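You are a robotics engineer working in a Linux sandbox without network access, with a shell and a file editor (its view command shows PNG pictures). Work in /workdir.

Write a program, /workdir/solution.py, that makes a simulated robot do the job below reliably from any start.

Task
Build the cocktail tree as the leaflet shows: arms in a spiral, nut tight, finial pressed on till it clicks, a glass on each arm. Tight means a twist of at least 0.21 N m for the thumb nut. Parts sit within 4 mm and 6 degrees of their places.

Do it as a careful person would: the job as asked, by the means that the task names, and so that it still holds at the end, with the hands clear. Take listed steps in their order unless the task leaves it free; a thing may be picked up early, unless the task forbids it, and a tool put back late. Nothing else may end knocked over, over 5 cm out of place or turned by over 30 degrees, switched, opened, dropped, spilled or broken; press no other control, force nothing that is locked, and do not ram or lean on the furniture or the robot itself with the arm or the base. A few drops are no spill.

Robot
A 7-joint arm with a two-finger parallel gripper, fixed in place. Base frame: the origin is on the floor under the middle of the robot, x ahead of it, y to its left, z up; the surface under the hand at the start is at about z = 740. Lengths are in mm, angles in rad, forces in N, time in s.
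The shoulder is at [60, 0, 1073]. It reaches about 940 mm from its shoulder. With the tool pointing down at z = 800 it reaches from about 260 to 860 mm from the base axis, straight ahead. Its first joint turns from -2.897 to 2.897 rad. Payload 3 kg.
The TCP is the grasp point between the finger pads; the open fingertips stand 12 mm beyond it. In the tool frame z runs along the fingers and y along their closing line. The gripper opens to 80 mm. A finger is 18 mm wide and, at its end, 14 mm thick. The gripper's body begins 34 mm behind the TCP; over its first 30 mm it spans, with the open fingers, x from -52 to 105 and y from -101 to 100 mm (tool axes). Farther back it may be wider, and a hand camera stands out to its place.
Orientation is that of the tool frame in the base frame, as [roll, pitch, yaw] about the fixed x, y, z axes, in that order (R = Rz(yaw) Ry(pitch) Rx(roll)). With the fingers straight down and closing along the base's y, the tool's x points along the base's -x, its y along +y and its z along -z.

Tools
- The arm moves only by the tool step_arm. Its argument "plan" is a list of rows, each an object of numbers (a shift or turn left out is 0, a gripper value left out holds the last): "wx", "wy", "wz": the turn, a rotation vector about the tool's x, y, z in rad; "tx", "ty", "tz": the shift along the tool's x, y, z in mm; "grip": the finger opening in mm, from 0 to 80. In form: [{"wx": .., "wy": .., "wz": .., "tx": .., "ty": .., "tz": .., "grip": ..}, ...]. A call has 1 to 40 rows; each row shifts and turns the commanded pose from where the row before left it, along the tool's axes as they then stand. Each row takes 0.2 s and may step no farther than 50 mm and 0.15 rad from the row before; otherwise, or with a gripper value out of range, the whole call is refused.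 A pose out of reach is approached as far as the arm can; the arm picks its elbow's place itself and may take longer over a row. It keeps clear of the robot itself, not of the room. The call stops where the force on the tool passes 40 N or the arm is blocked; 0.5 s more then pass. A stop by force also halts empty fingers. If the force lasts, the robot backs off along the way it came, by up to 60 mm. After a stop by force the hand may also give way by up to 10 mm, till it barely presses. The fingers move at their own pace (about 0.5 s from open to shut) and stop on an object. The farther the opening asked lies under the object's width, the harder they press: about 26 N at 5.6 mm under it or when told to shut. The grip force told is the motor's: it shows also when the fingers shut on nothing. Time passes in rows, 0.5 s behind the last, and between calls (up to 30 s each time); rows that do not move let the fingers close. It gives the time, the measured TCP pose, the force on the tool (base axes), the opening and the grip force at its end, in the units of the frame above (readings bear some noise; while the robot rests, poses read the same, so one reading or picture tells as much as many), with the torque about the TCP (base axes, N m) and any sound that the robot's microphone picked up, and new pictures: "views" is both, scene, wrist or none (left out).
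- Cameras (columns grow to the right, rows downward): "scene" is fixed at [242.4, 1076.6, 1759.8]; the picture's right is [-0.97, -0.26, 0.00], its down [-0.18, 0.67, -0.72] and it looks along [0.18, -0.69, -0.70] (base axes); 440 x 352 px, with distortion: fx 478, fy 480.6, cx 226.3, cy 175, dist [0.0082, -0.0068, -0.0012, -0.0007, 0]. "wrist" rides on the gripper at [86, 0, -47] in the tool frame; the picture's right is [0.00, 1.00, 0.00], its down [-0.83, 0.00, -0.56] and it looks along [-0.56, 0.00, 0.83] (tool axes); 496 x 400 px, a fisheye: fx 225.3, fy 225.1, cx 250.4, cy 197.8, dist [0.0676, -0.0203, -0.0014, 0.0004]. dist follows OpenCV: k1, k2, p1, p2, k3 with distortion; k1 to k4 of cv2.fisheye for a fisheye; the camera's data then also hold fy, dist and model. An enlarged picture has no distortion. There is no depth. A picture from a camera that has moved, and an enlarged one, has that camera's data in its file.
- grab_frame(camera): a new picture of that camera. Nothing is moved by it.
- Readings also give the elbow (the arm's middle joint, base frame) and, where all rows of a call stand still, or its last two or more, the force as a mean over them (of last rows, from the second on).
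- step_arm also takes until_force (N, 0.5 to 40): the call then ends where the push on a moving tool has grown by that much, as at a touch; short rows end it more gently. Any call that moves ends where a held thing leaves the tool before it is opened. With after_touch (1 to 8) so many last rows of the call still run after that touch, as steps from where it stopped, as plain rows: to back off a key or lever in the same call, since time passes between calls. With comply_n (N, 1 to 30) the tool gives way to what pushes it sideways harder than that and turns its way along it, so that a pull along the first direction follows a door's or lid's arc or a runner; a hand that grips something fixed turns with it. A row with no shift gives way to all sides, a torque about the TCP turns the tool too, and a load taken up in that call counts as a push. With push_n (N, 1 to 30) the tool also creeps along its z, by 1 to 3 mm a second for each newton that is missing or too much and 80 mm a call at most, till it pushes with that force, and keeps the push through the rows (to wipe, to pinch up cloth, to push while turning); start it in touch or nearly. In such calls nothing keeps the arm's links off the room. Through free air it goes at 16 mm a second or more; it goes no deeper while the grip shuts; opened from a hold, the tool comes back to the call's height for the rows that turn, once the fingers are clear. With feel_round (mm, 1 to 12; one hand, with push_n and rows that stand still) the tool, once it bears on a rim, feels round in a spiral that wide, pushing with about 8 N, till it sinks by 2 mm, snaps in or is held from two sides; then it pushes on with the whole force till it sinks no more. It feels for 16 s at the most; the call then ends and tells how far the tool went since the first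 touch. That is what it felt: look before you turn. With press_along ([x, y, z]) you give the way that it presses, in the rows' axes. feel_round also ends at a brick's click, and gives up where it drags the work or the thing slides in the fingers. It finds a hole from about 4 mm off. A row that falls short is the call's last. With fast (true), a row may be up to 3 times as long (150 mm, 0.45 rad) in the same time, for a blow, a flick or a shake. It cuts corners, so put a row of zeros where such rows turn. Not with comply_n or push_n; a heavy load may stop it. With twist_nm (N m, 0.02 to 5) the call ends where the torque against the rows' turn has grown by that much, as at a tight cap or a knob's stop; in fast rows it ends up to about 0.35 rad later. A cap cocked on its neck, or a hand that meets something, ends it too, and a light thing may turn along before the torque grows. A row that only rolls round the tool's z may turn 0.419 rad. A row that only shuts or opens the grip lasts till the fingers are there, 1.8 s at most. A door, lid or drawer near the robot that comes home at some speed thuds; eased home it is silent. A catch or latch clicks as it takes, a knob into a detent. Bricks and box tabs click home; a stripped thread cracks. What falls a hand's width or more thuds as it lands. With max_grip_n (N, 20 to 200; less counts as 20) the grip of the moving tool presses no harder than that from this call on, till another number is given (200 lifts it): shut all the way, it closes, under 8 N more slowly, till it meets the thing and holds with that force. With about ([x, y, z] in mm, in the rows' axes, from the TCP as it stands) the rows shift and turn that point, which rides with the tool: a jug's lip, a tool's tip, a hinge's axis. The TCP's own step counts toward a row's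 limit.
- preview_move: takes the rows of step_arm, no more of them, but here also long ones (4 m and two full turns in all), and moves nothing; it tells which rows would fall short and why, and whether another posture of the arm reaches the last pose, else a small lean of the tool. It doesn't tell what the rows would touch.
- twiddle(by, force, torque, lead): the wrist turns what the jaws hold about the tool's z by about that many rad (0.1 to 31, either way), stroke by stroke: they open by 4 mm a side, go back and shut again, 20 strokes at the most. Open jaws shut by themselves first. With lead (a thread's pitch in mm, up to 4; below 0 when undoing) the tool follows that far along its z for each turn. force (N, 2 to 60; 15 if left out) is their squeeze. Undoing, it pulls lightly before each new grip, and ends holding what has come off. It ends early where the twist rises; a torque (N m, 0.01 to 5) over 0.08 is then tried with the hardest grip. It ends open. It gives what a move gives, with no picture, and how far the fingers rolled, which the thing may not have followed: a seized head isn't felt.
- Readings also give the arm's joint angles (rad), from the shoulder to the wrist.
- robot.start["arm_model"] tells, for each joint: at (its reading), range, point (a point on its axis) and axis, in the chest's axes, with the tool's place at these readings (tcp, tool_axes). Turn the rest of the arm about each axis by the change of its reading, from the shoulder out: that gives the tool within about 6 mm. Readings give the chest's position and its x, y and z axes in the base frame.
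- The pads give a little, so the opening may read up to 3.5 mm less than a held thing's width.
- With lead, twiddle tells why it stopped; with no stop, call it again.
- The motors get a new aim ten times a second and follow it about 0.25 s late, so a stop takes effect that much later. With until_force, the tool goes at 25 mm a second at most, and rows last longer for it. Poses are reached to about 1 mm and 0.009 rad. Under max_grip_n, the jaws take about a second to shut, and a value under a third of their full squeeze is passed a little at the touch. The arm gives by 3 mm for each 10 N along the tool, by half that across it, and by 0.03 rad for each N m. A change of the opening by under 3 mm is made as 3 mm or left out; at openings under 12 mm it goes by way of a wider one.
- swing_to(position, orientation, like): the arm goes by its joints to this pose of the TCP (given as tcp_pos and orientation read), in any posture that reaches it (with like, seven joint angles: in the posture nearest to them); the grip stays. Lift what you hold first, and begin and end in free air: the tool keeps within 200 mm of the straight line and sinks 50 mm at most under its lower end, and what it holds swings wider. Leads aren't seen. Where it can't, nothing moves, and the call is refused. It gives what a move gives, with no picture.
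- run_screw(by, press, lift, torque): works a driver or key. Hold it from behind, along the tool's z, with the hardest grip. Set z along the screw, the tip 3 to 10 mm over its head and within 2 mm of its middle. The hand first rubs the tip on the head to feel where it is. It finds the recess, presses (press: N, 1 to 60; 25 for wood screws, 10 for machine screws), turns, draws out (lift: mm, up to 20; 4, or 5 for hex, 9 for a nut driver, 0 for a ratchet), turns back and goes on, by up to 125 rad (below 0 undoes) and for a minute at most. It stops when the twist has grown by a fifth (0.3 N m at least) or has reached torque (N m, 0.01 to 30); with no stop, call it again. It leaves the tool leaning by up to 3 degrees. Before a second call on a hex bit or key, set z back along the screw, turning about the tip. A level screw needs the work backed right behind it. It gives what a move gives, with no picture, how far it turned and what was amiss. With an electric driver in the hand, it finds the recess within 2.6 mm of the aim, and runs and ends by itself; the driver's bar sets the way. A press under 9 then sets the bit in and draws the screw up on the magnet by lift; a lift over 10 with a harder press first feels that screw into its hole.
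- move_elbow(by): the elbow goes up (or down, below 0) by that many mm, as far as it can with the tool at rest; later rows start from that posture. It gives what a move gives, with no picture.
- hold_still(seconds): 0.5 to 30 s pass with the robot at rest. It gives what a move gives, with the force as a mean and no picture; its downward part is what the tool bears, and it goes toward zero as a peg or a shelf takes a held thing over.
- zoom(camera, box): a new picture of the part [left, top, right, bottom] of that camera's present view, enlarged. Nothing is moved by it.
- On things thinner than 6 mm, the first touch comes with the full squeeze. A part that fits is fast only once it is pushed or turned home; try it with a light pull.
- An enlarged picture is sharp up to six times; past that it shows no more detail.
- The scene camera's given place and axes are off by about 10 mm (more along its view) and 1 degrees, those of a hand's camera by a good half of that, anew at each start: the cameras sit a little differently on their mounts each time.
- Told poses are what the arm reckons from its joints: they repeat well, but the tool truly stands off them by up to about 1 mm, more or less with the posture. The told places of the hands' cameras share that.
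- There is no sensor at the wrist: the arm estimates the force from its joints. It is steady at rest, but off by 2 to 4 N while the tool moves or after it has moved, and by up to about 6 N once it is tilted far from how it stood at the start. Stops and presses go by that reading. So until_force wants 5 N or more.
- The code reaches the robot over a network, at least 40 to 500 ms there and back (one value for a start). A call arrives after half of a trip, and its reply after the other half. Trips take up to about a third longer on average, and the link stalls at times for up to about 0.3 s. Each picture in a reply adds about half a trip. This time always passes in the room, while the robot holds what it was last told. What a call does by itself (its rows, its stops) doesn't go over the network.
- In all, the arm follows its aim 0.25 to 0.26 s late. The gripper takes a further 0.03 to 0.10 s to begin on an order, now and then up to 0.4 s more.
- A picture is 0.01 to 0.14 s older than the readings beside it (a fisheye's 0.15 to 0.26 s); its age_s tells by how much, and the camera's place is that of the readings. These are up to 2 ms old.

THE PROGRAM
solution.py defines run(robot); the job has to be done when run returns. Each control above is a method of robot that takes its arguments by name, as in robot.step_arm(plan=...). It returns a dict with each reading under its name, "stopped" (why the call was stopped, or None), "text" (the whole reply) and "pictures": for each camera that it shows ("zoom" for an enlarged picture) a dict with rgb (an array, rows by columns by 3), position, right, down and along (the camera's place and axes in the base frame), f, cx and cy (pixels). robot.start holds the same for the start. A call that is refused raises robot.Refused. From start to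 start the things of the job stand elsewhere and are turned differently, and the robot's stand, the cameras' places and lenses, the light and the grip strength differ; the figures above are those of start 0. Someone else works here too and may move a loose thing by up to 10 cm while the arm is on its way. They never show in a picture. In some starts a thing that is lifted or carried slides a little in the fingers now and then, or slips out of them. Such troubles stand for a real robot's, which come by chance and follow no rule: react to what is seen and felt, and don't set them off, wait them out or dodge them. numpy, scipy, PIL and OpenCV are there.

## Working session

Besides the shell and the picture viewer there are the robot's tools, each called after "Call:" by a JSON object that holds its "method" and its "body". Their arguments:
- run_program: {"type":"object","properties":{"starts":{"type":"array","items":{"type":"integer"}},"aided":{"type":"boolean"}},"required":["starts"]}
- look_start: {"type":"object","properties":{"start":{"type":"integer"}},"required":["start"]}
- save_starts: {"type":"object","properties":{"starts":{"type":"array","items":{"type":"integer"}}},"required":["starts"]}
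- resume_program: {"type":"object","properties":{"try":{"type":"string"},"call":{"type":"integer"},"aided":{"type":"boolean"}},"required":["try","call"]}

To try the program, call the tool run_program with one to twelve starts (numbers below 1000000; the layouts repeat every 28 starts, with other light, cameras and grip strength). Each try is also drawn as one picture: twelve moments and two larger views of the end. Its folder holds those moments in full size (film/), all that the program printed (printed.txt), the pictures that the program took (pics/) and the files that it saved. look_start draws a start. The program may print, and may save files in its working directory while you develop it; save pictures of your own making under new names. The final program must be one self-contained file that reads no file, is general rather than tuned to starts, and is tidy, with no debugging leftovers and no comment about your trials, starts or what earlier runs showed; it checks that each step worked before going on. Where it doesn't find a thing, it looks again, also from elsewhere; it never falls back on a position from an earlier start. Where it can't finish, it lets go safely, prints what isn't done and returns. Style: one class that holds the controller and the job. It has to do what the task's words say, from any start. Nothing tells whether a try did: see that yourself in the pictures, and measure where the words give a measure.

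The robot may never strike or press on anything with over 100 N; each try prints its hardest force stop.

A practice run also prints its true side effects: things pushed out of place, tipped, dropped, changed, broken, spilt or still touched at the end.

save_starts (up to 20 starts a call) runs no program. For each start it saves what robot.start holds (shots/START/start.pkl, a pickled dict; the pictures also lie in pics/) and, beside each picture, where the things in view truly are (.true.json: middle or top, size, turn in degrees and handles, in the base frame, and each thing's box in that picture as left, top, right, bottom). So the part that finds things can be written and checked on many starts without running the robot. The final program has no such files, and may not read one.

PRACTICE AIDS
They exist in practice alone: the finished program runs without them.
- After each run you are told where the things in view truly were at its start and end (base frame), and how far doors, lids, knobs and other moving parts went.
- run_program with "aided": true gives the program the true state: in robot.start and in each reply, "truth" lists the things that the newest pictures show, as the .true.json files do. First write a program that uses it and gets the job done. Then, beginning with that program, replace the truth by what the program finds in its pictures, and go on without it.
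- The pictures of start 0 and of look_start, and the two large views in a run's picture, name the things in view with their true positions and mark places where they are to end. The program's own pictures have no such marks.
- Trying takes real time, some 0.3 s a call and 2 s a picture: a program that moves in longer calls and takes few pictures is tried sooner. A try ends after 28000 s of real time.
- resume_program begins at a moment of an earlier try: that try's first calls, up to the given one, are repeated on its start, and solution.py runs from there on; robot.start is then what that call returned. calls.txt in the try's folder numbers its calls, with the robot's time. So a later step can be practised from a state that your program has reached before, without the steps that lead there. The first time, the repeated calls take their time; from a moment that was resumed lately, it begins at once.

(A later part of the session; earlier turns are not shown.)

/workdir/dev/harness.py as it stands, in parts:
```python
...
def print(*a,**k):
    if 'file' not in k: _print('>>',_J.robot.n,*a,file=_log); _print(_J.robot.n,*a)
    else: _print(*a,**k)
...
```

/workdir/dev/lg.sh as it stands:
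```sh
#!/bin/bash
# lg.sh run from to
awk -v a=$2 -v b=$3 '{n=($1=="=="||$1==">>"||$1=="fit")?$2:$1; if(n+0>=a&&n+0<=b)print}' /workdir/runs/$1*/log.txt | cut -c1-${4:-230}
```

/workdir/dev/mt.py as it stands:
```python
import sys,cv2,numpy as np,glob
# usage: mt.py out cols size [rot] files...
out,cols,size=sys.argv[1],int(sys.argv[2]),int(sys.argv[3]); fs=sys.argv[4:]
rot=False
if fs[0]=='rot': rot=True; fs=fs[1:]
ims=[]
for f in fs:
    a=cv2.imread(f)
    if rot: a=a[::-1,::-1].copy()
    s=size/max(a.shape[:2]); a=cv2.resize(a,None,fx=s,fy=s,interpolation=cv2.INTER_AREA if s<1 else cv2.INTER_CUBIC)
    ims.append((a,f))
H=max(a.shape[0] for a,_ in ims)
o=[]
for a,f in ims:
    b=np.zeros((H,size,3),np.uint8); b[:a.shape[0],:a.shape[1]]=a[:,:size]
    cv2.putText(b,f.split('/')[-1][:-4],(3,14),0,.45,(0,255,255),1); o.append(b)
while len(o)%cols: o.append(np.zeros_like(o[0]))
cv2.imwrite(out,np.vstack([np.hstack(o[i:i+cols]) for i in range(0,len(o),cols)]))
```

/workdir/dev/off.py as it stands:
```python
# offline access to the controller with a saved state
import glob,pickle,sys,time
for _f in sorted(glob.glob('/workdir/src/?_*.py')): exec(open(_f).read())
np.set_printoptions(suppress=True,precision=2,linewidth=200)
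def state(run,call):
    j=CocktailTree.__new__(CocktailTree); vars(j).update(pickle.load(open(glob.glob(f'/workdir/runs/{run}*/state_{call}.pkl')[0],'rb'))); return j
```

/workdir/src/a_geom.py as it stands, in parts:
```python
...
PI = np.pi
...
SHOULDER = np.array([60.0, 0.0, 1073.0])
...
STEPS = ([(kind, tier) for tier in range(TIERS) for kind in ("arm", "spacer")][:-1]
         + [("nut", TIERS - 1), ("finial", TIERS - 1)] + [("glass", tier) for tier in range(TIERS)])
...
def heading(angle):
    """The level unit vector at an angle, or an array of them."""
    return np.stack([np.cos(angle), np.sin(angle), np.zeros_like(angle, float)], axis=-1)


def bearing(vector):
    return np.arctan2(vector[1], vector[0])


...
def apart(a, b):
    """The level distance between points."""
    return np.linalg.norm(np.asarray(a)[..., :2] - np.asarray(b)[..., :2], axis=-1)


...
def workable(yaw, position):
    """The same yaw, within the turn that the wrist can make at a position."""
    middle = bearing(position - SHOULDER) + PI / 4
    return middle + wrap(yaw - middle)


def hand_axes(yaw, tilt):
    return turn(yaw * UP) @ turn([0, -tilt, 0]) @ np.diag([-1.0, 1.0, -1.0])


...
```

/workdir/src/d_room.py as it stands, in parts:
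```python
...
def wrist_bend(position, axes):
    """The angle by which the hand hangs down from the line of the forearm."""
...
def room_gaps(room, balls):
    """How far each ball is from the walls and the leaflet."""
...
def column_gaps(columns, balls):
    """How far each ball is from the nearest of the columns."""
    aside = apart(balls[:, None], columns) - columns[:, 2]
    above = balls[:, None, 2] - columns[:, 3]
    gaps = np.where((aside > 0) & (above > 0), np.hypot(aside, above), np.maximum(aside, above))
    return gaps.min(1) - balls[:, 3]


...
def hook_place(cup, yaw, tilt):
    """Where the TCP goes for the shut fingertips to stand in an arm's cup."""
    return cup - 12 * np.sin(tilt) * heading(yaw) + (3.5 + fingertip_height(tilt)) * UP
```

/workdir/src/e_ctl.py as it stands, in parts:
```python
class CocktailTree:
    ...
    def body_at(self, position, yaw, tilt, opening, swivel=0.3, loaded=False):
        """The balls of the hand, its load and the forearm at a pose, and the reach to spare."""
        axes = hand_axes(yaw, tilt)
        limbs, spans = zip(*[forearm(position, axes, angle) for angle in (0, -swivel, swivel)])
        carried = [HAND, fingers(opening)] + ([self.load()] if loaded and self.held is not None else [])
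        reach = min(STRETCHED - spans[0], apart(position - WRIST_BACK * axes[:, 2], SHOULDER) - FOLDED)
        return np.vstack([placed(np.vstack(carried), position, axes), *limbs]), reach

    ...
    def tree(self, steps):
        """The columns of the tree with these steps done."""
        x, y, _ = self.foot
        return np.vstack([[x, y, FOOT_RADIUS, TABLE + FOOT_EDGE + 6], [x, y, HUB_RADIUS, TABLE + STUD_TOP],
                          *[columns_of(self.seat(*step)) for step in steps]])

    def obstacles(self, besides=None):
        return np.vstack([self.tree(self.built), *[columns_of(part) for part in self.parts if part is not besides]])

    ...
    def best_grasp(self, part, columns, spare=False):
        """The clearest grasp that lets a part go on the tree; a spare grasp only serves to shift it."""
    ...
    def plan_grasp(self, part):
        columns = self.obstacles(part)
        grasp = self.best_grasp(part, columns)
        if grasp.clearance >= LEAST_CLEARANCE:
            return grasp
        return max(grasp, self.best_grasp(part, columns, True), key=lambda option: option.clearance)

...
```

Call:
{"method": "run_program", "body": {"starts": [0,1,2,4,5,10,13,14,15,16,17,18]}}

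```text
start 0: the program ran to its end; ended at 1158 s after 506 calls; force stops 0; side effects: none; picture: runs/023_start0/film.png
truly, at the start (base frame, mm): tree arm middle [506.0, 488.0, 746.0], turned -107.0 degrees; banded shooter glass middle [408.0, -235.0, 768.0], turned 66.0 degrees; tree spacer middle [352.0, -143.0, 747.0], turned -42.0 degrees; tree arm middle [495.0, 315.0, 746.0], turned -116.0 degrees; banded shooter glass middle [647.0, -388.0, 768.0], turned -94.0 degrees; tree spacer middle [307.0, -76.0, 747.0], turned 42.0 degrees; tree arm middle [384.0, 93.0, 746.0], turned -125.0 degrees; banded shooter glass middle [384.0, -351.0, 768.0], turned 40.0 degrees; tree spacer middle [331.0, -35.0, 747.0], turned 144.0 degrees; tree arm middle [654.0, 409.0, 746.0], turned -37.0 degrees; banded shooter glass middle [539.0, -375.0, 768.0], turned 145.0 degrees; tree spacer middle [516.0, -447.0, 747.0], turned 134.0 degrees; tree arm middle [746.0, 257.0, 746.0], turned 17.0 degrees; banded shooter glass middle [643.0, -538.0, 768.0], turned -81.0 degrees; tree spacer middle [573.0, -313.0, 747.0], turned 126.0 degrees; tree arm middle [655.0, 105.0, 746.0], turned 52.0 degrees
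truly, at the end (base frame, mm): tree arm middle [522.0, 24.0, 880.0], turned 73.0 degrees; banded shooter glass middle [421.0, -48.0, 801.0], turned -158.0 degrees; tree spacer middle [508.0, -24.0, 789.0], turned 27.0 degrees; tree arm middle [495.0, -73.0, 802.0], turned -105.0 degrees; banded shooter glass middle [571.0, -89.0, 853.0], turned -48.0 degrees; tree spacer middle [508.0, -25.0, 893.0], turned 96.0 degrees; tree arm middle [460.0, -37.0, 776.0], turned -165.0 degrees; banded shooter glass middle [486.0, -111.0, 827.0], turned 40.0 degrees; tree spacer middle [508.0, -25.0, 815.0], turned 112.0 degrees; tree arm middle [557.0, -12.0, 854.0], turned 14.0 degrees; banded shooter glass middle [595.0, -2.0, 879.0], turned -20.0 degrees; tree spacer middle [508.0, -24.0, 841.0], turned 31.0 degrees; tree arm middle [544.0, -60.0, 828.0], turned -46.0 degrees; banded shooter glass middle [445.0, 40.0, 931.0], turned -66.0 degrees; tree spacer middle [508.0, -24.0, 867.0], turned -149.0 degrees; tree arm middle [473.0, 12.0, 905.0], turned 134.0 degrees
62 Setback: the spacer is not where it seemed.
160 Setback: the spacer slipped out of the fingers.
504 The cocktail tree is built.

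start 1: the program ran to its end; ended at 935 s after 466 calls; force stops 0; side effects: none; picture: runs/023_start1/film.png
truly, at the start (base frame, mm): tree arm middle [103.0, 677.0, 746.0], turned -120.0 degrees; banded shooter glass middle [586.0, 174.0, 768.0], turned 108.0 degrees; tree spacer middle [483.0, 76.0, 747.0], turned 26.0 degrees; tree arm middle [225.0, 385.0, 746.0], turned 8.0 degrees; banded shooter glass middle [570.0, 88.0, 768.0], turned 24.0 degrees; tree spacer middle [507.0, 217.0, 747.0], turned -118.0 degrees; tree arm middle [343.0, 495.0, 746.0], turned 17.0 degrees; banded shooter glass middle [823.0, 198.0, 768.0], turned -6.0 degrees; tree spacer middle [266.0, 252.0, 747.0], turned -24.0 degrees; tree arm middle [280.0, 841.0, 746.0], turned 158.0 degrees; banded shooter glass middle [675.0, 2.0, 768.0], turned 122.0 degrees; tree spacer middle [531.0, -114.0, 747.0], turned 178.0 degrees; tree arm middle [307.0, 623.0, 746.0], turned 108.0 degrees; banded shooter glass middle [687.0, 141.0, 768.0], turned 170.0 degrees; tree spacer middle [490.0, 15.0, 747.0], turned 74.0 degrees; tree arm middle [421.0, 618.0, 746.0], turned 95.0 degrees
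truly, at the end (base frame, mm): tree arm middle [452.0, 386.0, 854.0], turned 60.0 degrees; banded shooter glass middle [382.0, 264.0, 801.0], turned 153.0 degrees; tree spacer middle [427.0, 342.0, 841.0], turned 49.0 degrees; tree arm middle [402.0, 298.0, 776.0], turned -120.0 degrees; banded shooter glass middle [472.0, 264.0, 827.0], turned 159.0 degrees; tree spacer middle [427.0, 342.0, 789.0], turned 166.0 degrees; tree arm middle [452.0, 298.0, 802.0], turned -60.0 degrees; banded shooter glass middle [337.0, 343.0, 931.0], turned -36.0 degrees; tree spacer middle [427.0, 342.0, 815.0], turned -25.0 degrees; tree arm middle [376.0, 342.0, 906.0], turned 180.0 degrees; banded shooter glass middle [384.0, 421.0, 905.0], turned -73.0 degrees; tree spacer middle [427.0, 342.0, 893.0], turned -78.0 degrees; tree arm middle [477.0, 342.0, 828.0], turned 0.0 degrees; banded shooter glass middle [517.0, 341.0, 853.0], turned -100.0 degrees; tree spacer middle [427.0, 342.0, 867.0], turned 86.0 degrees; tree arm middle [402.0, 386.0, 880.0], turned 119.0 degrees
45 Setback: the arm's hub caught on the pole.
464 The cocktail tree is built.

start 2: the program ran to its end; ended at 844 s after 445 calls; force stops 0; side effects: none; picture: runs/023_start2/film.png
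truly, at the start (base frame, mm): tree arm middle [530.0, 480.0, 746.0], turned -15.0 degrees; banded shooter glass middle [603.0, -254.0, 768.0], turned 72.0 degrees; tree spacer middle [519.0, -314.0, 747.0], turned -63.0 degrees; tree arm middle [458.0, 348.0, 746.0], turned 8.0 degrees; banded shooter glass middle [549.0, -149.0, 768.0], turned 34.0 degrees; tree spacer middle [337.0, -178.0, 747.0], turned 40.0 degrees; tree arm middle [403.0, 217.0, 746.0], turned -61.0 degrees; banded shooter glass middle [471.0, -269.0, 768.0], turned 145.0 degrees; tree spacer middle [350.0, -111.0, 747.0], turned -159.0 degrees; tree arm middle [681.0, 555.0, 746.0], turned 104.0 degrees; banded shooter glass middle [709.0, -369.0, 768.0], turned -120.0 degrees; tree spacer middle [436.0, -322.0, 747.0], turned 36.0 degrees; tree arm middle [660.0, 388.0, 746.0], turned -22.0 degrees; banded shooter glass middle [335.0, -337.0, 768.0], turned 154.0 degrees; tree spacer middle [395.0, 2.0, 747.0], turned 55.0 degrees; tree arm middle [607.0, 234.0, 746.0], turned 127.0 degrees
truly, at the end (base frame, mm): tree arm middle [558.0, 130.0, 880.0], turned 74.0 degrees; banded shooter glass middle [607.0, 17.0, 853.0], turned 117.0 degrees; tree spacer middle [544.0, 82.0, 867.0], turned 141.0 degrees; tree arm middle [579.0, 45.0, 828.0], turned -46.0 degrees; banded shooter glass middle [520.0, -6.0, 827.0], turned 49.0 degrees; tree spacer middle [543.0, 81.0, 841.0], turned -106.0 degrees; tree arm middle [530.0, 33.0, 802.0], turned -105.0 degrees; banded shooter glass middle [631.0, 104.0, 879.0], turned -155.0 degrees; tree spacer middle [544.0, 81.0, 815.0], turned 137.0 degrees; tree arm middle [508.0, 118.0, 906.0], turned 134.0 degrees; banded shooter glass middle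 [481.0, 146.0, 931.0], turned 165.0 degrees; tree spacer middle [544.0, 81.0, 893.0], turned -1.0 degrees; tree arm middle [593.0, 94.0, 854.0], turned 14.0 degrees; banded shooter glass middle [569.0, 168.0, 905.0], turned -101.0 degrees; tree spacer middle [543.0, 81.0, 789.0], turned -114.0 degrees; tree arm middle [495.0, 68.0, 776.0], turned -165.0 degrees
443 The cocktail tree is built.

start 4: the program ran to its end; ended at 919 s after 477 calls; force stops 0; side effects: none; picture: runs/023_start4/film.png
truly, at the start (base frame, mm): tree arm middle [103.0, 707.0, 746.0], turned 50.0 degrees; banded shooter glass middle [531.0, -25.0, 768.0], turned -177.0 degrees; tree spacer middle [455.0, 214.0, 747.0], turned 29.0 degrees; tree arm middle [161.0, 552.0, 746.0], turned 36.0 degrees; banded shooter glass middle [321.0, 139.0, 768.0], turned 38.0 degrees; tree spacer middle [294.0, 360.0, 747.0], turned 2.0 degrees; tree arm middle [227.0, 434.0, 746.0], turned -5.0 degrees; banded shooter glass middle [773.0, 199.0, 768.0], turned -52.0 degrees; tree spacer middle [530.0, 156.0, 747.0], turned 105.0 degrees; tree arm middle [307.0, 758.0, 746.0], turned 49.0 degrees; banded shooter glass middle [592.0, 58.0, 768.0], turned 12.0 degrees; tree spacer middle [600.0, -51.0, 747.0], turned -115.0 degrees; tree arm middle [303.0, 612.0, 746.0], turned 59.0 degrees; banded shooter glass middle [471.0, 145.0, 768.0], turned 176.0 degrees; tree spacer middle [528.0, 103.0, 747.0], turned -128.0 degrees; tree arm middle [401.0, 536.0, 746.0], turned 58.0 degrees
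truly, at the end (base frame, mm): tree arm middle [403.0, 386.0, 880.0], turned 118.0 degrees; banded shooter glass middle [474.0, 419.0, 879.0], turned -132.0 degrees; tree spacer middle [426.0, 342.0, 867.0], turned 8.0 degrees; tree arm middle [453.0, 385.0, 854.0], turned 59.0 degrees; banded shooter glass middle [382.0, 265.0, 801.0], turned -8.0 degrees; tree spacer middle [426.0, 342.0, 789.0], turned 81.0 degrees; tree arm middle [452.0, 298.0, 802.0], turned -60.0 degrees; banded shooter glass middle [517.0, 342.0, 853.0], turned -37.0 degrees; tree spacer middle [427.0, 342.0, 841.0], turned 67.0 degrees; tree arm middle [376.0, 343.0, 905.0], turned 178.0 degrees; banded shooter glass middle [471.0, 264.0, 827.0], turned 28.0 degrees; tree spacer middle [427.0, 342.0, 815.0], turned 155.0 degrees; tree arm middle [477.0, 342.0, 828.0], turned -1.0 degrees; banded shooter glass middle [385.0, 421.0, 905.0], turned -154.0 degrees; tree spacer middle [427.0, 342.0, 893.0], turned -57.0 degrees; tree arm middle [402.0, 298.0, 776.0], turned -120.0 degrees
475 The cocktail tree is built.

start 5: the program ran to its end; ended at 865 s after 500 calls; force stops 0; side effects: none; picture: runs/023_start5/film.png
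truly, at the start (base frame, mm): tree arm middle [69.0, 767.0, 746.0], turned 155.0 degrees; banded shooter glass middle [631.0, 268.0, 768.0], turned -31.0 degrees; tree spacer middle [452.0, 318.0, 747.0], turned -150.0 degrees; tree arm middle [153.0, 648.0, 746.0], turned 10.0 degrees; banded shooter glass middle [551.0, 257.0, 768.0], turned 7.0 degrees; tree spacer middle [487.0, 98.0, 747.0], turned 175.0 degrees; tree arm middle [243.0, 461.0, 746.0], turned -42.0 degrees; banded shooter glass middle [567.0, -60.0, 768.0], turned -146.0 degrees; tree spacer middle [398.0, 136.0, 747.0], turned -68.0 degrees; tree arm middle [273.0, 840.0, 746.0], turned -172.0 degrees; banded shooter glass middle [356.0, 311.0, 768.0], turned 86.0 degrees; tree spacer middle [571.0, 63.0, 747.0], turned -8.0 degrees; tree arm middle [309.0, 736.0, 746.0], turned 32.0 degrees; banded shooter glass middle [714.0, 299.0, 768.0], turned 135.0 degrees; tree spacer middle [439.0, 49.0, 747.0], turned 53.0 degrees; tree arm middle [415.0, 603.0, 746.0], turned 5.0 degrees
truly, at the end (base frame, mm): tree arm middle [376.0, 443.0, 906.0], turned 179.0 degrees; banded shooter glass middle [517.0, 441.0, 853.0], turned 90.0 degrees; tree spacer middle [427.0, 442.0, 789.0], turned -69.0 degrees; tree arm middle [477.0, 442.0, 828.0], turned -1.0 degrees; banded shooter glass middle [471.0, 364.0, 827.0], turned 97.0 degrees; tree spacer middle [427.0, 442.0, 841.0], turned 41.0 degrees; tree arm middle [402.0, 398.0, 776.0], turned -120.0 degrees; banded shooter glass middle [337.0, 444.0, 931.0], turned -117.0 degrees; tree spacer middle [427.0, 442.0, 815.0], turned -136.0 degrees; tree arm middle [402.0, 486.0, 880.0], turned 119.0 degrees; banded shooter glass middle [382.0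, 364.0, 801.0], turned 71.0 degrees; tree spacer middle [427.0, 442.0, 893.0], turned 102.0 degrees; tree arm middle [452.0, 486.0, 854.0], turned 59.0 degrees; banded shooter glass middle [383.0, 521.0, 905.0], turned 15.0 degrees; tree spacer middle [426.0, 442.0, 867.0], turned -93.0 degrees; tree arm middle [452.0, 398.0, 802.0], turned -60.0 degrees
498 The cocktail tree is built.

start 10: the program ran to its end; ended at 903 s after 488 calls; force stops 0; side effects: none; picture: runs/023_start10/film.png
truly, at the start (base frame, mm): tree arm middle [52.0, 797.0, 746.0], turned -127.0 degrees; banded shooter glass middle [375.0, 176.0, 768.0], turned 2.0 degrees; tree spacer middle [478.0, 78.0, 747.0], turned -159.0 degrees; tree arm middle [103.0, 632.0, 746.0], turned -5.0 degrees; banded shooter glass middle [609.0, 144.0, 768.0], turned 60.0 degrees; tree spacer middle [405.0, -12.0, 747.0], turned -147.0 degrees; tree arm middle [192.0, 532.0, 746.0], turned 176.0 degrees; banded shooter glass middle [414.0, 291.0, 768.0], turned -73.0 degrees; tree spacer middle [348.0, 300.0, 747.0], turned -119.0 degrees; tree arm middle [200.0, 767.0, 746.0], turned 53.0 degrees; banded shooter glass middle [480.0, -5.0, 768.0], turned 41.0 degrees; tree spacer middle [279.0, 295.0, 747.0], turned 44.0 degrees; tree arm middle [387.0, 713.0, 746.0], turned -79.0 degrees; banded shooter glass middle [548.0, 240.0, 768.0], turned 136.0 degrees; tree spacer middle [482.0, 127.0, 747.0], turned 12.0 degrees; tree arm middle [213.0, 414.0, 746.0], turned -122.0 degrees
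truly, at the end (base frame, mm): tree arm middle [402.0, 486.0, 854.0], turned 60.0 degrees; banded shooter glass middle [467.0, 441.0, 853.0], turned 17.0 degrees; tree spacer middle [377.0, 442.0, 867.0], turned 129.0 degrees; tree arm middle [427.0, 442.0, 828.0], turned 0.0 degrees; banded shooter glass middle [422.0, 521.0, 879.0], turned 150.0 degrees; tree spacer middle [377.0, 442.0, 893.0], turned -138.0 degrees; tree arm middle [402.0, 398.0, 802.0], turned -60.0 degrees; banded shooter glass middle [332.0, 364.0, 801.0], turned -103.0 degrees; tree spacer middle [377.0, 443.0, 815.0], turned -110.0 degrees; tree arm middle [326.0, 442.0, 906.0], turned 179.0 degrees; banded shooter glass middle [333.0, 522.0, 905.0], turned 116.0 degrees; tree spacer middle [377.0, 442.0, 789.0], turned 69.0 degrees; tree arm middle [352.0, 486.0, 880.0], turned 119.0 degrees; banded shooter glass middle [422.0, 364.0, 827.0], turned 136.0 degrees; tree spacer middle [376.0, 442.0, 841.0], turned -53.0 degrees; tree arm middle [352.0, 398.0, 776.0], turned -120.0 degrees
96 Setback: the stud is not where it was.
190 Setback: the arm was stopped on its way.
210 Setback: the arm is not where it seemed.
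221 Setback: the arm slipped out of the fingers.
485 The cocktail tree is built.

start 13: the program ran to its end; ended at 906 s after 513 calls; force stops 0; side effects: none; picture: runs/023_start13/film.png
truly, at the start (base frame, mm): tree arm middle [549.0, 509.0, 746.0], turned 9.0 degrees; banded shooter glass middle [219.0, -282.0, 768.0], turned -177.0 degrees; tree spacer middle [289.0, -246.0, 747.0], turned 44.0 degrees; tree arm middle [452.0, 370.0, 746.0], turned -138.0 degrees; banded shooter glass middle [440.0, -159.0, 768.0], turned -113.0 degrees; tree spacer middle [293.0, 24.0, 747.0], turned -82.0 degrees; tree arm middle [344.0, 202.0, 746.0], turned -42.0 degrees; banded shooter glass middle [569.0, -269.0, 768.0], turned 109.0 degrees; tree spacer middle [394.0, -496.0, 747.0], turned -40.0 degrees; tree arm middle [692.0, 445.0, 746.0], turned -169.0 degrees; banded shooter glass middle [388.0, -387.0, 768.0], turned -132.0 degrees; tree spacer middle [303.0, -352.0, 747.0], turned -141.0 degrees; tree arm middle [505.0, 245.0, 746.0], turned -10.0 degrees; banded shooter glass middle [506.0, -200.0, 768.0], turned -120.0 degrees; tree spacer middle [190.0, -223.0, 747.0], turned 35.0 degrees; tree arm middle [607.0, 177.0, 746.0], turned 31.0 degrees
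truly, at the end (base frame, mm): tree arm middle [487.0, 59.0, 880.0], turned 73.0 degrees; banded shooter glass middle [411.0, 77.0, 931.0], turned -58.0 degrees; tree arm middle [522.0, 23.0, 854.0], turned 14.0 degrees; banded shooter glass middle [449.0, -75.0, 827.0], turned 51.0 degrees; tree arm middle [460.0, -38.0, 802.0], turned -105.0 degrees; banded shooter glass middle [537.0, -53.0, 853.0], turned 138.0 degrees; tree spacer middle [473.0, 11.0, 867.0], turned 79.0 degrees; tree arm middle [438.0, 47.0, 905.0], turned 134.0 degrees; banded shooter glass middle [499.0, 97.0, 905.0], turned 33.0 degrees; tree spacer middle [473.0, 11.0, 841.0], turned -142.0 degrees; tree arm middle [508.0, -25.0, 828.0], turned -46.0 degrees; banded shooter glass middle [386.0, -14.0, 801.0], turned -150.0 degrees; tree spacer middle [473.0, 10.0, 893.0], turned 123.0 degrees; tree arm middle [424.0, -2.0, 776.0], turned -165.0 degrees; banded shooter glass middle [561.0, 33.0, 879.0], turned 13.0 degrees; thumb nut middle [473.0, 11.0, 918.0], turned 73.0 degrees
212 Setback: the arm is not where it seemed.
383 Setback: the glass sits badly in the fingers.
509 The cocktail tree is built.

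start 14: the program ran to its end; ended at 837 s after 470 calls; force stops 0; side effects: none; picture: runs/023_start14/film.png
truly, at the start (base frame, mm): tree arm middle [599.0, 433.0, 746.0], turned -84.0 degrees; banded shooter glass middle [397.0, 0.0, 768.0], turned -33.0 degrees; tree spacer middle [420.0, -141.0, 747.0], turned 24.0 degrees; tree arm middle [557.0, 299.0, 746.0], turned -16.0 degrees; banded shooter glass middle [315.0, -312.0, 768.0], turned -12.0 degrees; tree spacer middle [378.0, -435.0, 747.0], turned -80.0 degrees; tree arm middle [496.0, 171.0, 746.0], turned 24.0 degrees; banded shooter glass middle [396.0, -510.0, 768.0], turned -174.0 degrees; tree spacer middle [349.0, -81.0, 747.0], turned -114.0 degrees; tree arm middle [841.0, 333.0, 746.0], turned 69.0 degrees; banded shooter glass middle [612.0, -242.0, 768.0], turned 144.0 degrees; tree spacer middle [350.0, -177.0, 747.0], turned -35.0 degrees; tree arm middle [727.0, 206.0, 746.0], turned -140.0 degrees; banded shooter glass middle [466.0, -185.0, 768.0], turned -153.0 degrees; tree spacer middle [713.0, -374.0, 747.0], turned -75.0 degrees; tree arm middle [674.0, 82.0, 746.0], turned 136.0 degrees
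truly, at the end (base frame, mm): tree arm middle [593.0, 24.0, 880.0], turned 74.0 degrees; banded shooter glass middle [493.0, -48.0, 801.0], turned -62.0 degrees; tree spacer middle [579.0, -24.0, 789.0], turned 17.0 degrees; tree arm middle [628.0, -12.0, 854.0], turned 14.0 degrees; banded shooter glass middle [605.0, 63.0, 905.0], turned 153.0 degrees; tree spacer middle [579.0, -25.0, 893.0], turned 21.0 degrees; tree arm middle [566.0, -74.0, 802.0], turned -105.0 degrees; banded shooter glass middle [518.0, 40.0, 931.0], turned -174.0 degrees; tree spacer middle [579.0, -25.0, 815.0], turned 141.0 degrees; tree arm middle [544.0, 11.0, 905.0], turned 134.0 degrees; banded shooter glass middle [643.0, -89.0, 853.0], turned -171.0 degrees; tree spacer middle [579.0, -24.0, 841.0], turned -173.0 degrees; tree arm middle [615.0, -61.0, 828.0], turned -46.0 degrees; banded shooter glass middle [555.0, -112.0, 827.0], turned -152.0 degrees; tree spacer middle [579.0, -25.0, 867.0], turned -122.0 degrees; tree arm middle [530.0, -38.0, 776.0], turned -165.0 degrees
313 Setback: the nut caught on the stud.
468 The cocktail tree is built.

start 15: the program ran to its end; ended at 842 s after 467 calls; force stops 0; side effects: none; picture: runs/023_start15/film.png
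truly, at the start (base frame, mm): tree arm middle [277.0, 330.0, 746.0], turned -36.0 degrees; banded shooter glass middle [548.0, 208.0, 768.0], turned 178.0 degrees; tree spacer middle [466.0, 70.0, 747.0], turned -130.0 degrees; tree arm middle [304.0, 604.0, 746.0], turned 6.0 degrees; banded shooter glass middle [596.0, -156.0, 768.0], turned -175.0 degrees; tree spacer middle [364.0, 219.0, 747.0], turned 179.0 degrees; tree arm middle [237.0, 480.0, 746.0], turned 52.0 degrees; banded shooter glass middle [628.0, 91.0, 768.0], turned -108.0 degrees; tree spacer middle [455.0, 4.0, 747.0], turned 105.0 degrees; tree arm middle [338.0, 696.0, 746.0], turned 157.0 degrees; banded shooter glass middle [792.0, 0.0, 768.0], turned 178.0 degrees; tree spacer middle [519.0, -63.0, 747.0], turned 97.0 degrees; tree arm middle [118.0, 704.0, 746.0], turned 134.0 degrees; banded shooter glass middle [728.0, 192.0, 768.0], turned -103.0 degrees; tree spacer middle [512.0, -13.0, 747.0], turned -168.0 degrees; tree arm middle [377.0, 505.0, 746.0], turned 21.0 degrees
truly, at the end (base frame, mm): tree arm middle [452.0, 298.0, 776.0], turned -120.0 degrees; banded shooter glass middle [432.0, 263.0, 801.0], turned 178.0 degrees; tree spacer middle [477.0, 342.0, 815.0], turned 149.0 degrees; tree arm middle [527.0, 342.0, 828.0], turned 0.0 degrees; banded shooter glass middle [387.0, 343.0, 931.0], turned -160.0 degrees; tree spacer middle [477.0, 342.0, 789.0], turned 144.0 degrees; tree arm middle [452.0, 386.0, 880.0], turned 119.0 degrees; banded shooter glass middle [567.0, 342.0, 853.0], turned -78.0 degrees; tree spacer middle [477.0, 342.0, 841.0], turned -24.0 degrees; tree arm middle [502.0, 386.0, 854.0], turned 60.0 degrees; banded shooter glass middle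 [432.0, 421.0, 905.0], turned 73.0 degrees; tree spacer middle [477.0, 342.0, 893.0], turned 179.0 degrees; tree arm middle [426.0, 342.0, 906.0], turned 180.0 degrees; banded shooter glass middle [521.0, 264.0, 827.0], turned -88.0 degrees; tree spacer middle [477.0, 342.0, 867.0], turned 111.0 degrees; tree arm middle [502.0, 298.0, 802.0], turned -60.0 degrees
127 Setback: the fingers missed the arm.
464 The cocktail tree is built.

start 16: the program ran to its end; ended at 934 s after 488 calls; force stops 0; side effects: none; picture: runs/023_start16/film.png
truly, at the start (base frame, mm): tree arm middle [124.0, 779.0, 746.0], turned -9.0 degrees; banded shooter glass middle [606.0, 254.0, 768.0], turned 29.0 degrees; tree spacer middle [507.0, 54.0, 747.0], turned -103.0 degrees; tree arm middle [113.0, 619.0, 746.0], turned 23.0 degrees; banded shooter glass middle [654.0, 65.0, 768.0], turned 131.0 degrees; tree spacer middle [359.0, 270.0, 747.0], turned -120.0 degrees; tree arm middle [202.0, 486.0, 746.0], turned -2.0 degrees; banded shooter glass middle [507.0, -96.0, 768.0], turned 117.0 degrees; tree spacer middle [309.0, 167.0, 747.0], turned 21.0 degrees; tree arm middle [366.0, 755.0, 746.0], turned 129.0 degrees; banded shooter glass middle [434.0, 254.0, 768.0], turned -142.0 degrees; tree spacer middle [636.0, 191.0, 747.0], turned 171.0 degrees; tree arm middle [202.0, 383.0, 746.0], turned -27.0 degrees; banded shooter glass middle [439.0, 115.0, 768.0], turned 36.0 degrees; tree spacer middle [364.0, 14.0, 747.0], turned -136.0 degrees; tree arm middle [327.0, 592.0, 746.0], turned 178.0 degrees
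truly, at the end (base frame, mm): tree arm middle [326.0, 393.0, 905.0], turned 179.0 degrees; banded shooter glass middle [422.0, 313.0, 827.0], turned 59.0 degrees; tree spacer middle [377.0, 392.0, 841.0], turned -159.0 degrees; tree arm middle [402.0, 436.0, 854.0], turned 59.0 degrees; banded shooter glass middle [424.0, 470.0, 879.0], turned -154.0 degrees; tree spacer middle [377.0, 392.0, 893.0], turned -160.0 degrees; tree arm middle [402.0, 348.0, 802.0], turned -60.0 degrees; banded shooter glass middle [286.0, 394.0, 931.0], turned 178.0 degrees; tree spacer middle [377.0, 392.0, 789.0], turned 43.0 degrees; tree arm middle [353.0, 436.0, 880.0], turned 118.0 degrees; banded shooter glass middle [331.0, 314.0, 801.0], turned 70.0 degrees; tree spacer middle [377.0, 392.0, 815.0], turned 86.0 degrees; tree arm middle [352.0, 348.0, 776.0], turned -120.0 degrees; banded shooter glass middle [467.0, 392.0, 853.0], turned 51.0 degrees; tree spacer middle [376.0, 392.0, 867.0], turned 81.0 degrees; tree arm middle [427.0, 392.0, 828.0], turned -1.0 degrees
299 Setback: the fingers missed the nut.
485 The cocktail tree is built.

start 17: the program ran to its end; ended at 558 s after 308 calls; force stops 0; side effects: none; picture: runs/023_start17/film.png
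truly, at the start (base frame, mm): tree arm middle [163.0, 692.0, 746.0], turned -165.0 degrees; banded shooter glass middle [731.0, 86.0, 768.0], turned 117.0 degrees; tree spacer middle [507.0, 206.0, 747.0], turned -138.0 degrees; tree arm middle [296.0, 341.0, 746.0], turned 14.0 degrees; banded shooter glass middle [425.0, 178.0, 768.0], turned -4.0 degrees; tree spacer middle [589.0, 22.0, 747.0], turned 8.0 degrees; tree arm middle [196.0, 521.0, 746.0], turned -15.0 degrees; banded shooter glass middle [659.0, -53.0, 768.0], turned -71.0 degrees; tree spacer middle [706.0, 200.0, 747.0], turned 125.0 degrees; tree arm middle [473.0, 776.0, 746.0], turned -175.0 degrees; banded shooter glass middle [521.0, 147.0, 768.0], turned -80.0 degrees; tree spacer middle [492.0, 59.0, 747.0], turned 87.0 degrees; tree arm middle [400.0, 629.0, 746.0], turned 15.0 degrees; banded shooter glass middle [637.0, 160.0, 768.0], turned 10.0 degrees; tree spacer middle [775.0, 170.0, 747.0], turned 152.0 degrees; tree arm middle [397.0, 495.0, 746.0], turned 164.0 degrees
truly, at the end (base frame, mm): tree arm middle [452.0, 386.0, 879.0], turned 120.0 degrees; banded shooter glass middle [731.0, 86.0, 768.0], turned 117.0 degrees; tree spacer middle [477.0, 342.0, 895.0], turned -158.0 degrees; tree arm middle [452.0, 298.0, 776.0], turned -120.0 degrees; banded shooter glass middle [425.0, 178.0, 768.0], turned -4.0 degrees; tree spacer middle [477.0, 342.0, 842.0], turned -134.0 degrees; tree arm middle [527.0, 342.0, 826.0], turned 0.0 degrees; banded shooter glass middle [659.0, -53.0, 768.0], turned -71.0 degrees; tree spacer middle [477.0, 342.0, 789.0], turned 90.0 degrees; tree arm middle [473.0, 776.0, 746.0], turned -175.0 degrees; banded shooter glass middle [535.0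, 50.0, 768.0], turned 106.0 degrees; tree spacer middle [477.0, 342.0, 816.0], turned 18.0 degrees; tree arm middle [502.0, 386.0, 853.0], turned 60.0 degrees; banded shooter glass middle [637.0, 160.0, 768.0], turned 10.0 degrees; tree spacer middle [477.0, 342.0, 868.0], turned -16.0 degrees; tree arm middle [502.0, 298.0, 800.0], turned -60.0 degrees
251 Setback: the hand has no room to take the arm.
253 Setback: the hand has no room to take the arm.
255 Setback: the hand has no room to take the arm.
265 Setback: the hand has no room to take the arm.
275 Setback: the hand has no room to take the arm.
285 Setback: the hand has no room to take the arm.
295 Setback: the hand has no room to take the arm.
305 Setback: the hand has no room to take the arm.
305 Stopped, as the hand has no room to take the arm. Not done: arm 6, nut, finial, glass 1, glass 2, glass 3, glass 4, glass 5, glass 6.

start 18: the program ran to its end; ended at 1001 s after 478 calls; force stops 0; side effects: none; picture: runs/023_start18/film.png
truly, at the start (base frame, mm): tree arm middle [557.0, 389.0, 746.0], turned -5.0 degrees; banded shooter glass middle [394.0, -74.0, 768.0], turned 86.0 degrees; tree spacer middle [315.0, -330.0, 747.0], turned -23.0 degrees; tree arm middle [536.0, 305.0, 746.0], turned -13.0 degrees; banded shooter glass middle [444.0, -312.0, 768.0], turned -174.0 degrees; tree spacer middle [540.0, -212.0, 747.0], turned -150.0 degrees; tree arm middle [511.0, 233.0, 746.0], turned -19.0 degrees; banded shooter glass middle [542.0, -366.0, 768.0], turned -57.0 degrees; tree spacer middle [372.0, -268.0, 747.0], turned -42.0 degrees; tree arm middle [468.0, 115.0, 746.0], turned 147.0 degrees; banded shooter glass middle [674.0, -306.0, 768.0], turned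 142.0 degrees; tree spacer middle [336.0, -391.0, 747.0], turned 19.0 degrees; tree arm middle [811.0, 236.0, 746.0], turned -30.0 degrees; banded shooter glass middle [435.0, -496.0, 768.0], turned 87.0 degrees; tree spacer middle [405.0, -210.0, 747.0], turned 23.0 degrees; tree arm middle [668.0, 162.0, 746.0], turned -97.0 degrees
truly, at the end (base frame, mm): tree arm middle [593.0, 24.0, 880.0], turned 73.0 degrees; banded shooter glass middle [493.0, -47.0, 801.0], turned 56.0 degrees; tree spacer middle [578.0, -24.0, 867.0], turned -161.0 degrees; tree arm middle [628.0, -12.0, 854.0], turned 14.0 degrees; banded shooter glass middle [642.0, -89.0, 853.0], turned -114.0 degrees; tree spacer middle [579.0, -24.0, 789.0], turned -179.0 degrees; tree arm middle [614.0, -60.0, 828.0], turned -46.0 degrees; banded shooter glass middle [667.0, -2.0, 879.0], turned 3.0 degrees; tree spacer middle [579.0, -24.0, 841.0], turned -144.0 degrees; tree arm middle [530.0, -37.0, 776.0], turned -165.0 degrees; banded shooter glass middle [556.0, -111.0, 827.0], turned 172.0 degrees; tree spacer middle [579.0, -25.0, 893.0], turned 119.0 degrees; tree arm middle [544.0, 12.0, 906.0], turned 134.0 degrees; banded shooter glass middle [517.0, 41.0, 931.0], turned 88.0 degrees; tree spacer middle [579.0, -24.0, 815.0], turned -39.0 degrees; tree arm middle [566.0, -73.0, 802.0], turned -105.0 degrees
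36 Setback: the fingers missed the arm.
333 Setback: the hand has no room to take the finial.
475 The cocktail tree is built.
```

```bash
cd /workdir; grep -h TWIST runs/023_*/log.txt | tr '\n' ' '; echo; dev/lg.sh 023_start17 243 262 170; grep -A1 "^mount" runs/023_start17/log.txt | cut -c1-420; ls runs/023_start17/state* | sed 's/.*state_//; s/.pkl//' | sort -n | tr '\n' ' '; python3 dev/mt.py v/a.png 2 520 runs/023_start17/film/$(ls runs/023_start17/film | sed -n 11p) $(ls runs/023_start17/pics/*wrist.png | sed -n 24p)
```

```text
TWIST 0.32 TWIST 0.58 TWIST 0.34 TWIST 0.28 TWIST 0.28 TWIST 0.37 TWIST 0.43 TWIST 0.22 TWIST 0.26 TWIST 0.20 TWIST 0.43 TWIST 0.20 TWIST 0.24 
243 t388 over_stud<fit_spacer<_p p[475.9, 341.0, 983.4] F[-0.3, 0.7, 0.0] Mz-0.17 g23.1 e-0 q[-0.1 -0.   0. ]  
   fit 244 spacer look_in_hand share 0.83 at [477.29 341.59 969.  ] d[ 0.26 -0.37  1.1 ] w[-0.3  0.4  0. ]
245 t390 settle<align<over_stud p[475.9, 341.1, 957.8] F[0.0, 1.6, 0.2] Mz-0.09 g23.1 e1 q[-0.1  0.  -0. ]  
246 t393 lower_to<fit_spacer<_p p[476.1, 340.9, 909.9] F[0.8, 2.1, 0.6] Mz-0.11 g23.1 e3 q[-0.1  0.  -0. ]  
247 t394 set_grip<release<let_go p[476.1, 340.9, 909.9] F[0.9, 2.1, 0.6] Mz-0.11 g45.2 e3 q[-0.1  0.  -0. ]  
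248 t395 rise<let_go<fit_spacer p[475.8, 341.2, 970.1] F[0.5, 1.7, -0.4] Mz-0.27 g45.2 e1 q[-0.1  0.  -0. ]  
   fit 249 spacer find_on_tree share 0.70 at [477.34 342.33 888.11] d[ 0.3  -0.74  2.11] w[ 0.  0. -0.]
== 249 do_step ('arm', 5) 42:46
250 t403 travel<reach_for<take p[436.7, 768.6, 914.7] F[-0.2, 2.3, -0.6] Mz-0.15 g0.0 e-58 q[ 0.4 -0.7 -2.8]  
>> 251 Setback: the hand has no room to take the arm.
252 t404 rise<recover<_p p[436.4, 768.4, 919.4] F[-2.3, 1.2, -1.7] Mz-0.32 g0.0 e-59 q[ 0.4 -0.7 -2.8]  
>> 253 Setback: the hand has no room to take the arm.
254 t406 rise<recover<_p p[436.3, 768.4, 920.5] F[-2.1, 1.8, -1.5] Mz-0.3 g0.0 e-58 q[ 0.4 -0.7 -2.8]  
>> 255 Setback: the hand has no room to take the arm.
256 t408 rise<recover<_p p[436.3, 768.4, 920.4] F[-2.2, 1.9, -1.5] Mz-0.31 g0.0 e-58 q[ 0.4 -0.7 -2.8]  
258 t414 travel<look_out<search p[376.9, 435.1, 1049.3] F[-0.2, 1.0, -1.5] Mz-0.09 g80.0 e9 q[ 0.  -0.3 -0.9]  
260 t421 travel<look_out<search p[506.1, 208.3, 1049.6] F[-1.8, 0.7, -0.8] Mz-0.18 g80.0 e-18 q[-0.4  0.3  1.3]  
262 t428 travel<look_out<search p[299.1, 636.3, 1050.1] F[1.0, 0.9, -0.2] Mz-0.19 g80.0 e3 q[ 0.1 -0.3 -0.7]  
mount [-0.55 -1.99 -2.42  0.04  0.01  0.2 ] foot [476.99 342.02 740.  ] first -119.9132860495993 room [-239.94 -598.5 ] [460.88 599.24] 29.7637939453125 [(array([1., 0., 0.]), np.float64(460.87903262243145)), (array([-0., -1., -0.]), np.float64(598.5045461102709))] (np.float64(204.0591636847975), np.float64(-226.5045461102709), np.float64(193.4954538897291))
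fi(748,-68)1.00 ar(146,534)0.88 ar(528,781)0.86 ar(212,708)0.85 ar(447,480)0.85 ar(249,330)0.82 ar(349,617)0.81 sp(491,58)1.00 sp(588,22)1.00 sp(703,200)1.00 sp(505,206)0.99 nu(384,80)0.93 gl(425,178)0.93 gl(911,165)0.87 gl(658,-53)0.86 gl(520,147)0.84 sp(773,170)0.83 gl(637,159)0.72 gl(728,87)0.65
0 1 11 13 25 51 69 94 113 137 154 178 195 219 249 305 307 
```

View /workdir/v/a.png

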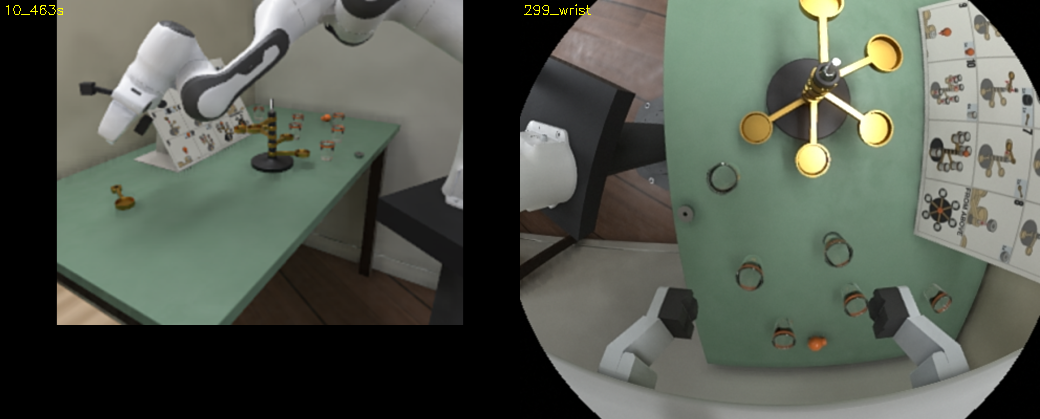

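```bash
cd /workdir; cat > /tmp/a.py <<'E'
exec(open('/workdir/dev/off.py').read())
j=state('023_start17',305)
p=[p for p in j.parts if p.kind=='arm'][0]; print(p)
cup=p.place+90*heading(p.angle); az=bearing(cup-SHOULDER); print(cup,apart(cup,SHOULDER))
cols=j.obstacles(p)
for tilt in (-.3,-.5,-.65,-.8,-.9,.3):
  for dy in (0,.4,-.4,.8,-.8):
    yaw=workable(az+(PI if tilt<0 else 0)+dy,cup); pos=hook_place(cup,yaw,tilt); b,reach=j.body_at(pos,yaw,tilt,0)
    print(tilt,dy,'cols %.0f room %.0f reach %.0f twist %.1f bend %.2f'%(column_gaps(cols,b).min(),room_gaps(j.room,b).min()-6,reach,abs(yaw-bearing(pos-SHOULDER)-PI/4),wrist_bend(pos,hand_axes(yaw,tilt))),b[column_gaps(cols,b).argmin()],b[room_gaps(j.room,b).argmin()])
for n in (25,94,137,178,219):
    j=state('023_start17',n); p=[p for p in j.parts if p.kind=='arm' and p.place[1]>770][0]
    print(n,len(j.built),j.plan_grasp(p).clearance,[round(j.best_grasp(p,j.tree(STEPS[:k]),True).clearance) for k in (0,4,8,10)])
E
python3 /tmp/a.py
```

```text
namespace(kind='arm', place=array([429.32, 777.5 , 740.  ]), angle=np.float64(0.03490658503988659), tipped=False, score=np.float64(0.37750044453651177), slant=np.float64(35.835717417515646), exact=False)
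[519.27 780.64 740.  ] 905.7223783861763
-0.3 0 cols 72 room 40 reach -63 twist 2.4 bend 0.88 [340.   495.66 968.16  55.  ] [573.29 673.28 849.98   0.  ]
-0.3 0.4 cols 64 room 47 reach -67 twist 2.8 bend 0.91 [354.56 492.95 971.39  55.  ] [610.83 702.79 849.98   0.  ]
-0.3 -0.4 cols 83 room 52 reach -67 twist 2.0 bend 0.91 [330.25 506.14 968.73  55.  ] [527.21 660.72 849.98   0.  ]
-0.3 0.8 cols 63 room 37 reach -80 twist 3.1 bend 0.99 [373.1  497.83 977.34  55.  ] [539.79 705.99 997.96  48.  ]
-0.3 -0.8 cols 94 room 61 reach -80 twist 1.6 bend 0.99 [297.45 449.9  988.17  60.  ] [550.39 684.27 798.11   0.  ]
-0.5 0 cols 58 room 31 reach -36 twist 2.4 bend 0.63 [323.77 468.07 945.75  55.  ] [563.64 656.88 836.65   0.  ]
-0.5 0.4 cols 46 room 32 reach -42 twist 2.8 bend 0.68 [343.86 465.11 952.55  55.  ] [608.33 683.93 836.65   0.  ]
-0.5 -0.4 cols 74 room 52 reach -42 twist 2.0 bend 0.68 [311.14 482.27 947.53  55.  ] [523.48 657.95 810.32   0.  ]
-0.5 0.8 cols 40 room 8 reach -61 twist 3.1 bend 0.82 [373.22 471.59 963.61  55.  ] [548.11 675.71 948.53  50.  ]
-0.5 -0.8 cols 96 room 64 reach -61 twist 1.6 bend 0.82 [303.05 509.46 955.43  55.  ] [540.51 681.86 800.23   0.  ]
-0.65 0 cols 52 room 25 reach -23 twist 2.4 bend 0.43 [314.32 452.   925.81  55.  ] [557.5  646.44 824.22   0.  ]
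-0.65 0.4 cols 38 room 22 reach -29 twist 2.8 bend 0.49 [335.69 449.96 937.04  55.  ] [606.74 671.93 824.22   0.  ]
-0.65 -0.4 cols 68 room 51 reach -29 twist 2.0 bend 0.49 [302.17 466.62 929.74  55.  ] [515.85 652.28 837.13   0.  ]
-0.65 0.8 cols 26 room 7 reach -50 twist 3.1 bend 0.68 [372.9  455.92 952.33  55.  ] [555.68 648.18 931.16  50.  ]
-0.65 -0.8 cols 95 room 66 reach -50 twist 1.6 bend 0.68 [290.52 499.84 941.38  55.  ] [533.15 680.07 800.38   0.  ]
-0.8 0 cols 50 room 20 reach -17 twist 2.4 bend 0.23 [307.47 440.36 903.46  55.  ] [552.46 637.87 810.02   0.  ]
-0.8 0.4 cols 36 room 15 reach -21 twist 2.8 bend 0.31 [327.29 440.45 922.23  55.  ] [605.43 662.07 810.02   0.  ]
-0.8 -0.4 cols 62 room 50 reach -21 twist 2.0 bend 0.31 [298.82 452.89 911.98  55.  ] [511.51 649.05 789.11   0.  ]
-0.8 0.8 cols 13 room -9 reach -42 twist 3.1 bend 0.53 [372.84 443.51 941.02  55.  ] [552.92 658.21 874.77  46.  ]
-0.8 -0.8 cols 95 room 68 reach -42 twist 1.5 bend 0.53 [281.38 491.65 927.35  55.  ] [526.01 678.33 799.29   0.  ]
-0.9 0 cols 50 room 17 reach -16 twist 2.4 bend 0.10 [304.43 435.2  887.36  55.  ] [549.76 633.29 799.71   0.  ]
-0.9 0.4 cols 38 room 10 reach -18 twist 2.8 bend 0.17 [321.75 437.34 914.1   55.  ] [604.74 656.8  799.71   0.  ]
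-0.9 -0.4 cols 57 room 49 reach -18 twist 2.0 bend 0.17 [300.01 444.84 901.52  55.  ] [508.84 647.06 781.06   0.  ]
-0.9 0.8 cols 6 room -17 reach -39 twist 3.1 bend 0.42 [373.31 436.79 933.63  55.  ] [556.01 646.95 862.07  46.  ]
-0.9 -0.8 cols 95 room 69 reach -39 twist 1.5 bend 0.42 [276.8  487.21 918.31  55.  ] [521.46 677.22 797.88   0.  ]
0.3 0 cols 72 room 40 reach -63 twist 0.8 bend 0.88 [340.   495.66 968.16  55.  ] [573.29 673.28 849.98   0.  ]
0.3 0.4 cols 64 room 47 reach -67 twist 0.4 bend 0.91 [354.56 492.95 971.39  55.  ] [610.83 702.79 849.98   0.  ]
0.3 -0.4 cols 83 room 52 reach -67 twist 1.2 bend 0.91 [330.25 506.14 968.73  55.  ] [527.21 660.72 849.98   0.  ]
0.3 0.8 cols 63 room 37 reach -80 twist 0.0 bend 0.99 [373.1  497.83 977.34  55.  ] [569.24 666.75 790.19   0.  ]
0.3 -0.8 cols 94 room 61 reach -80 twist 1.6 bend 0.99 [297.45 449.9  988.17  60.  ] [550.39 684.27 798.11   0.  ]
25 0 18.77046335781222 [19, 19, 19, 19]
94 3 18.77046335781222 [19, 19, 19, 19]
137 5 18.77046335781222 [19, 19, 19, 19]
178 7 18.77046335781222 [19, 19, 19, 19]
219 9 18.77046335781222 [19, 19, 19, 19]
```

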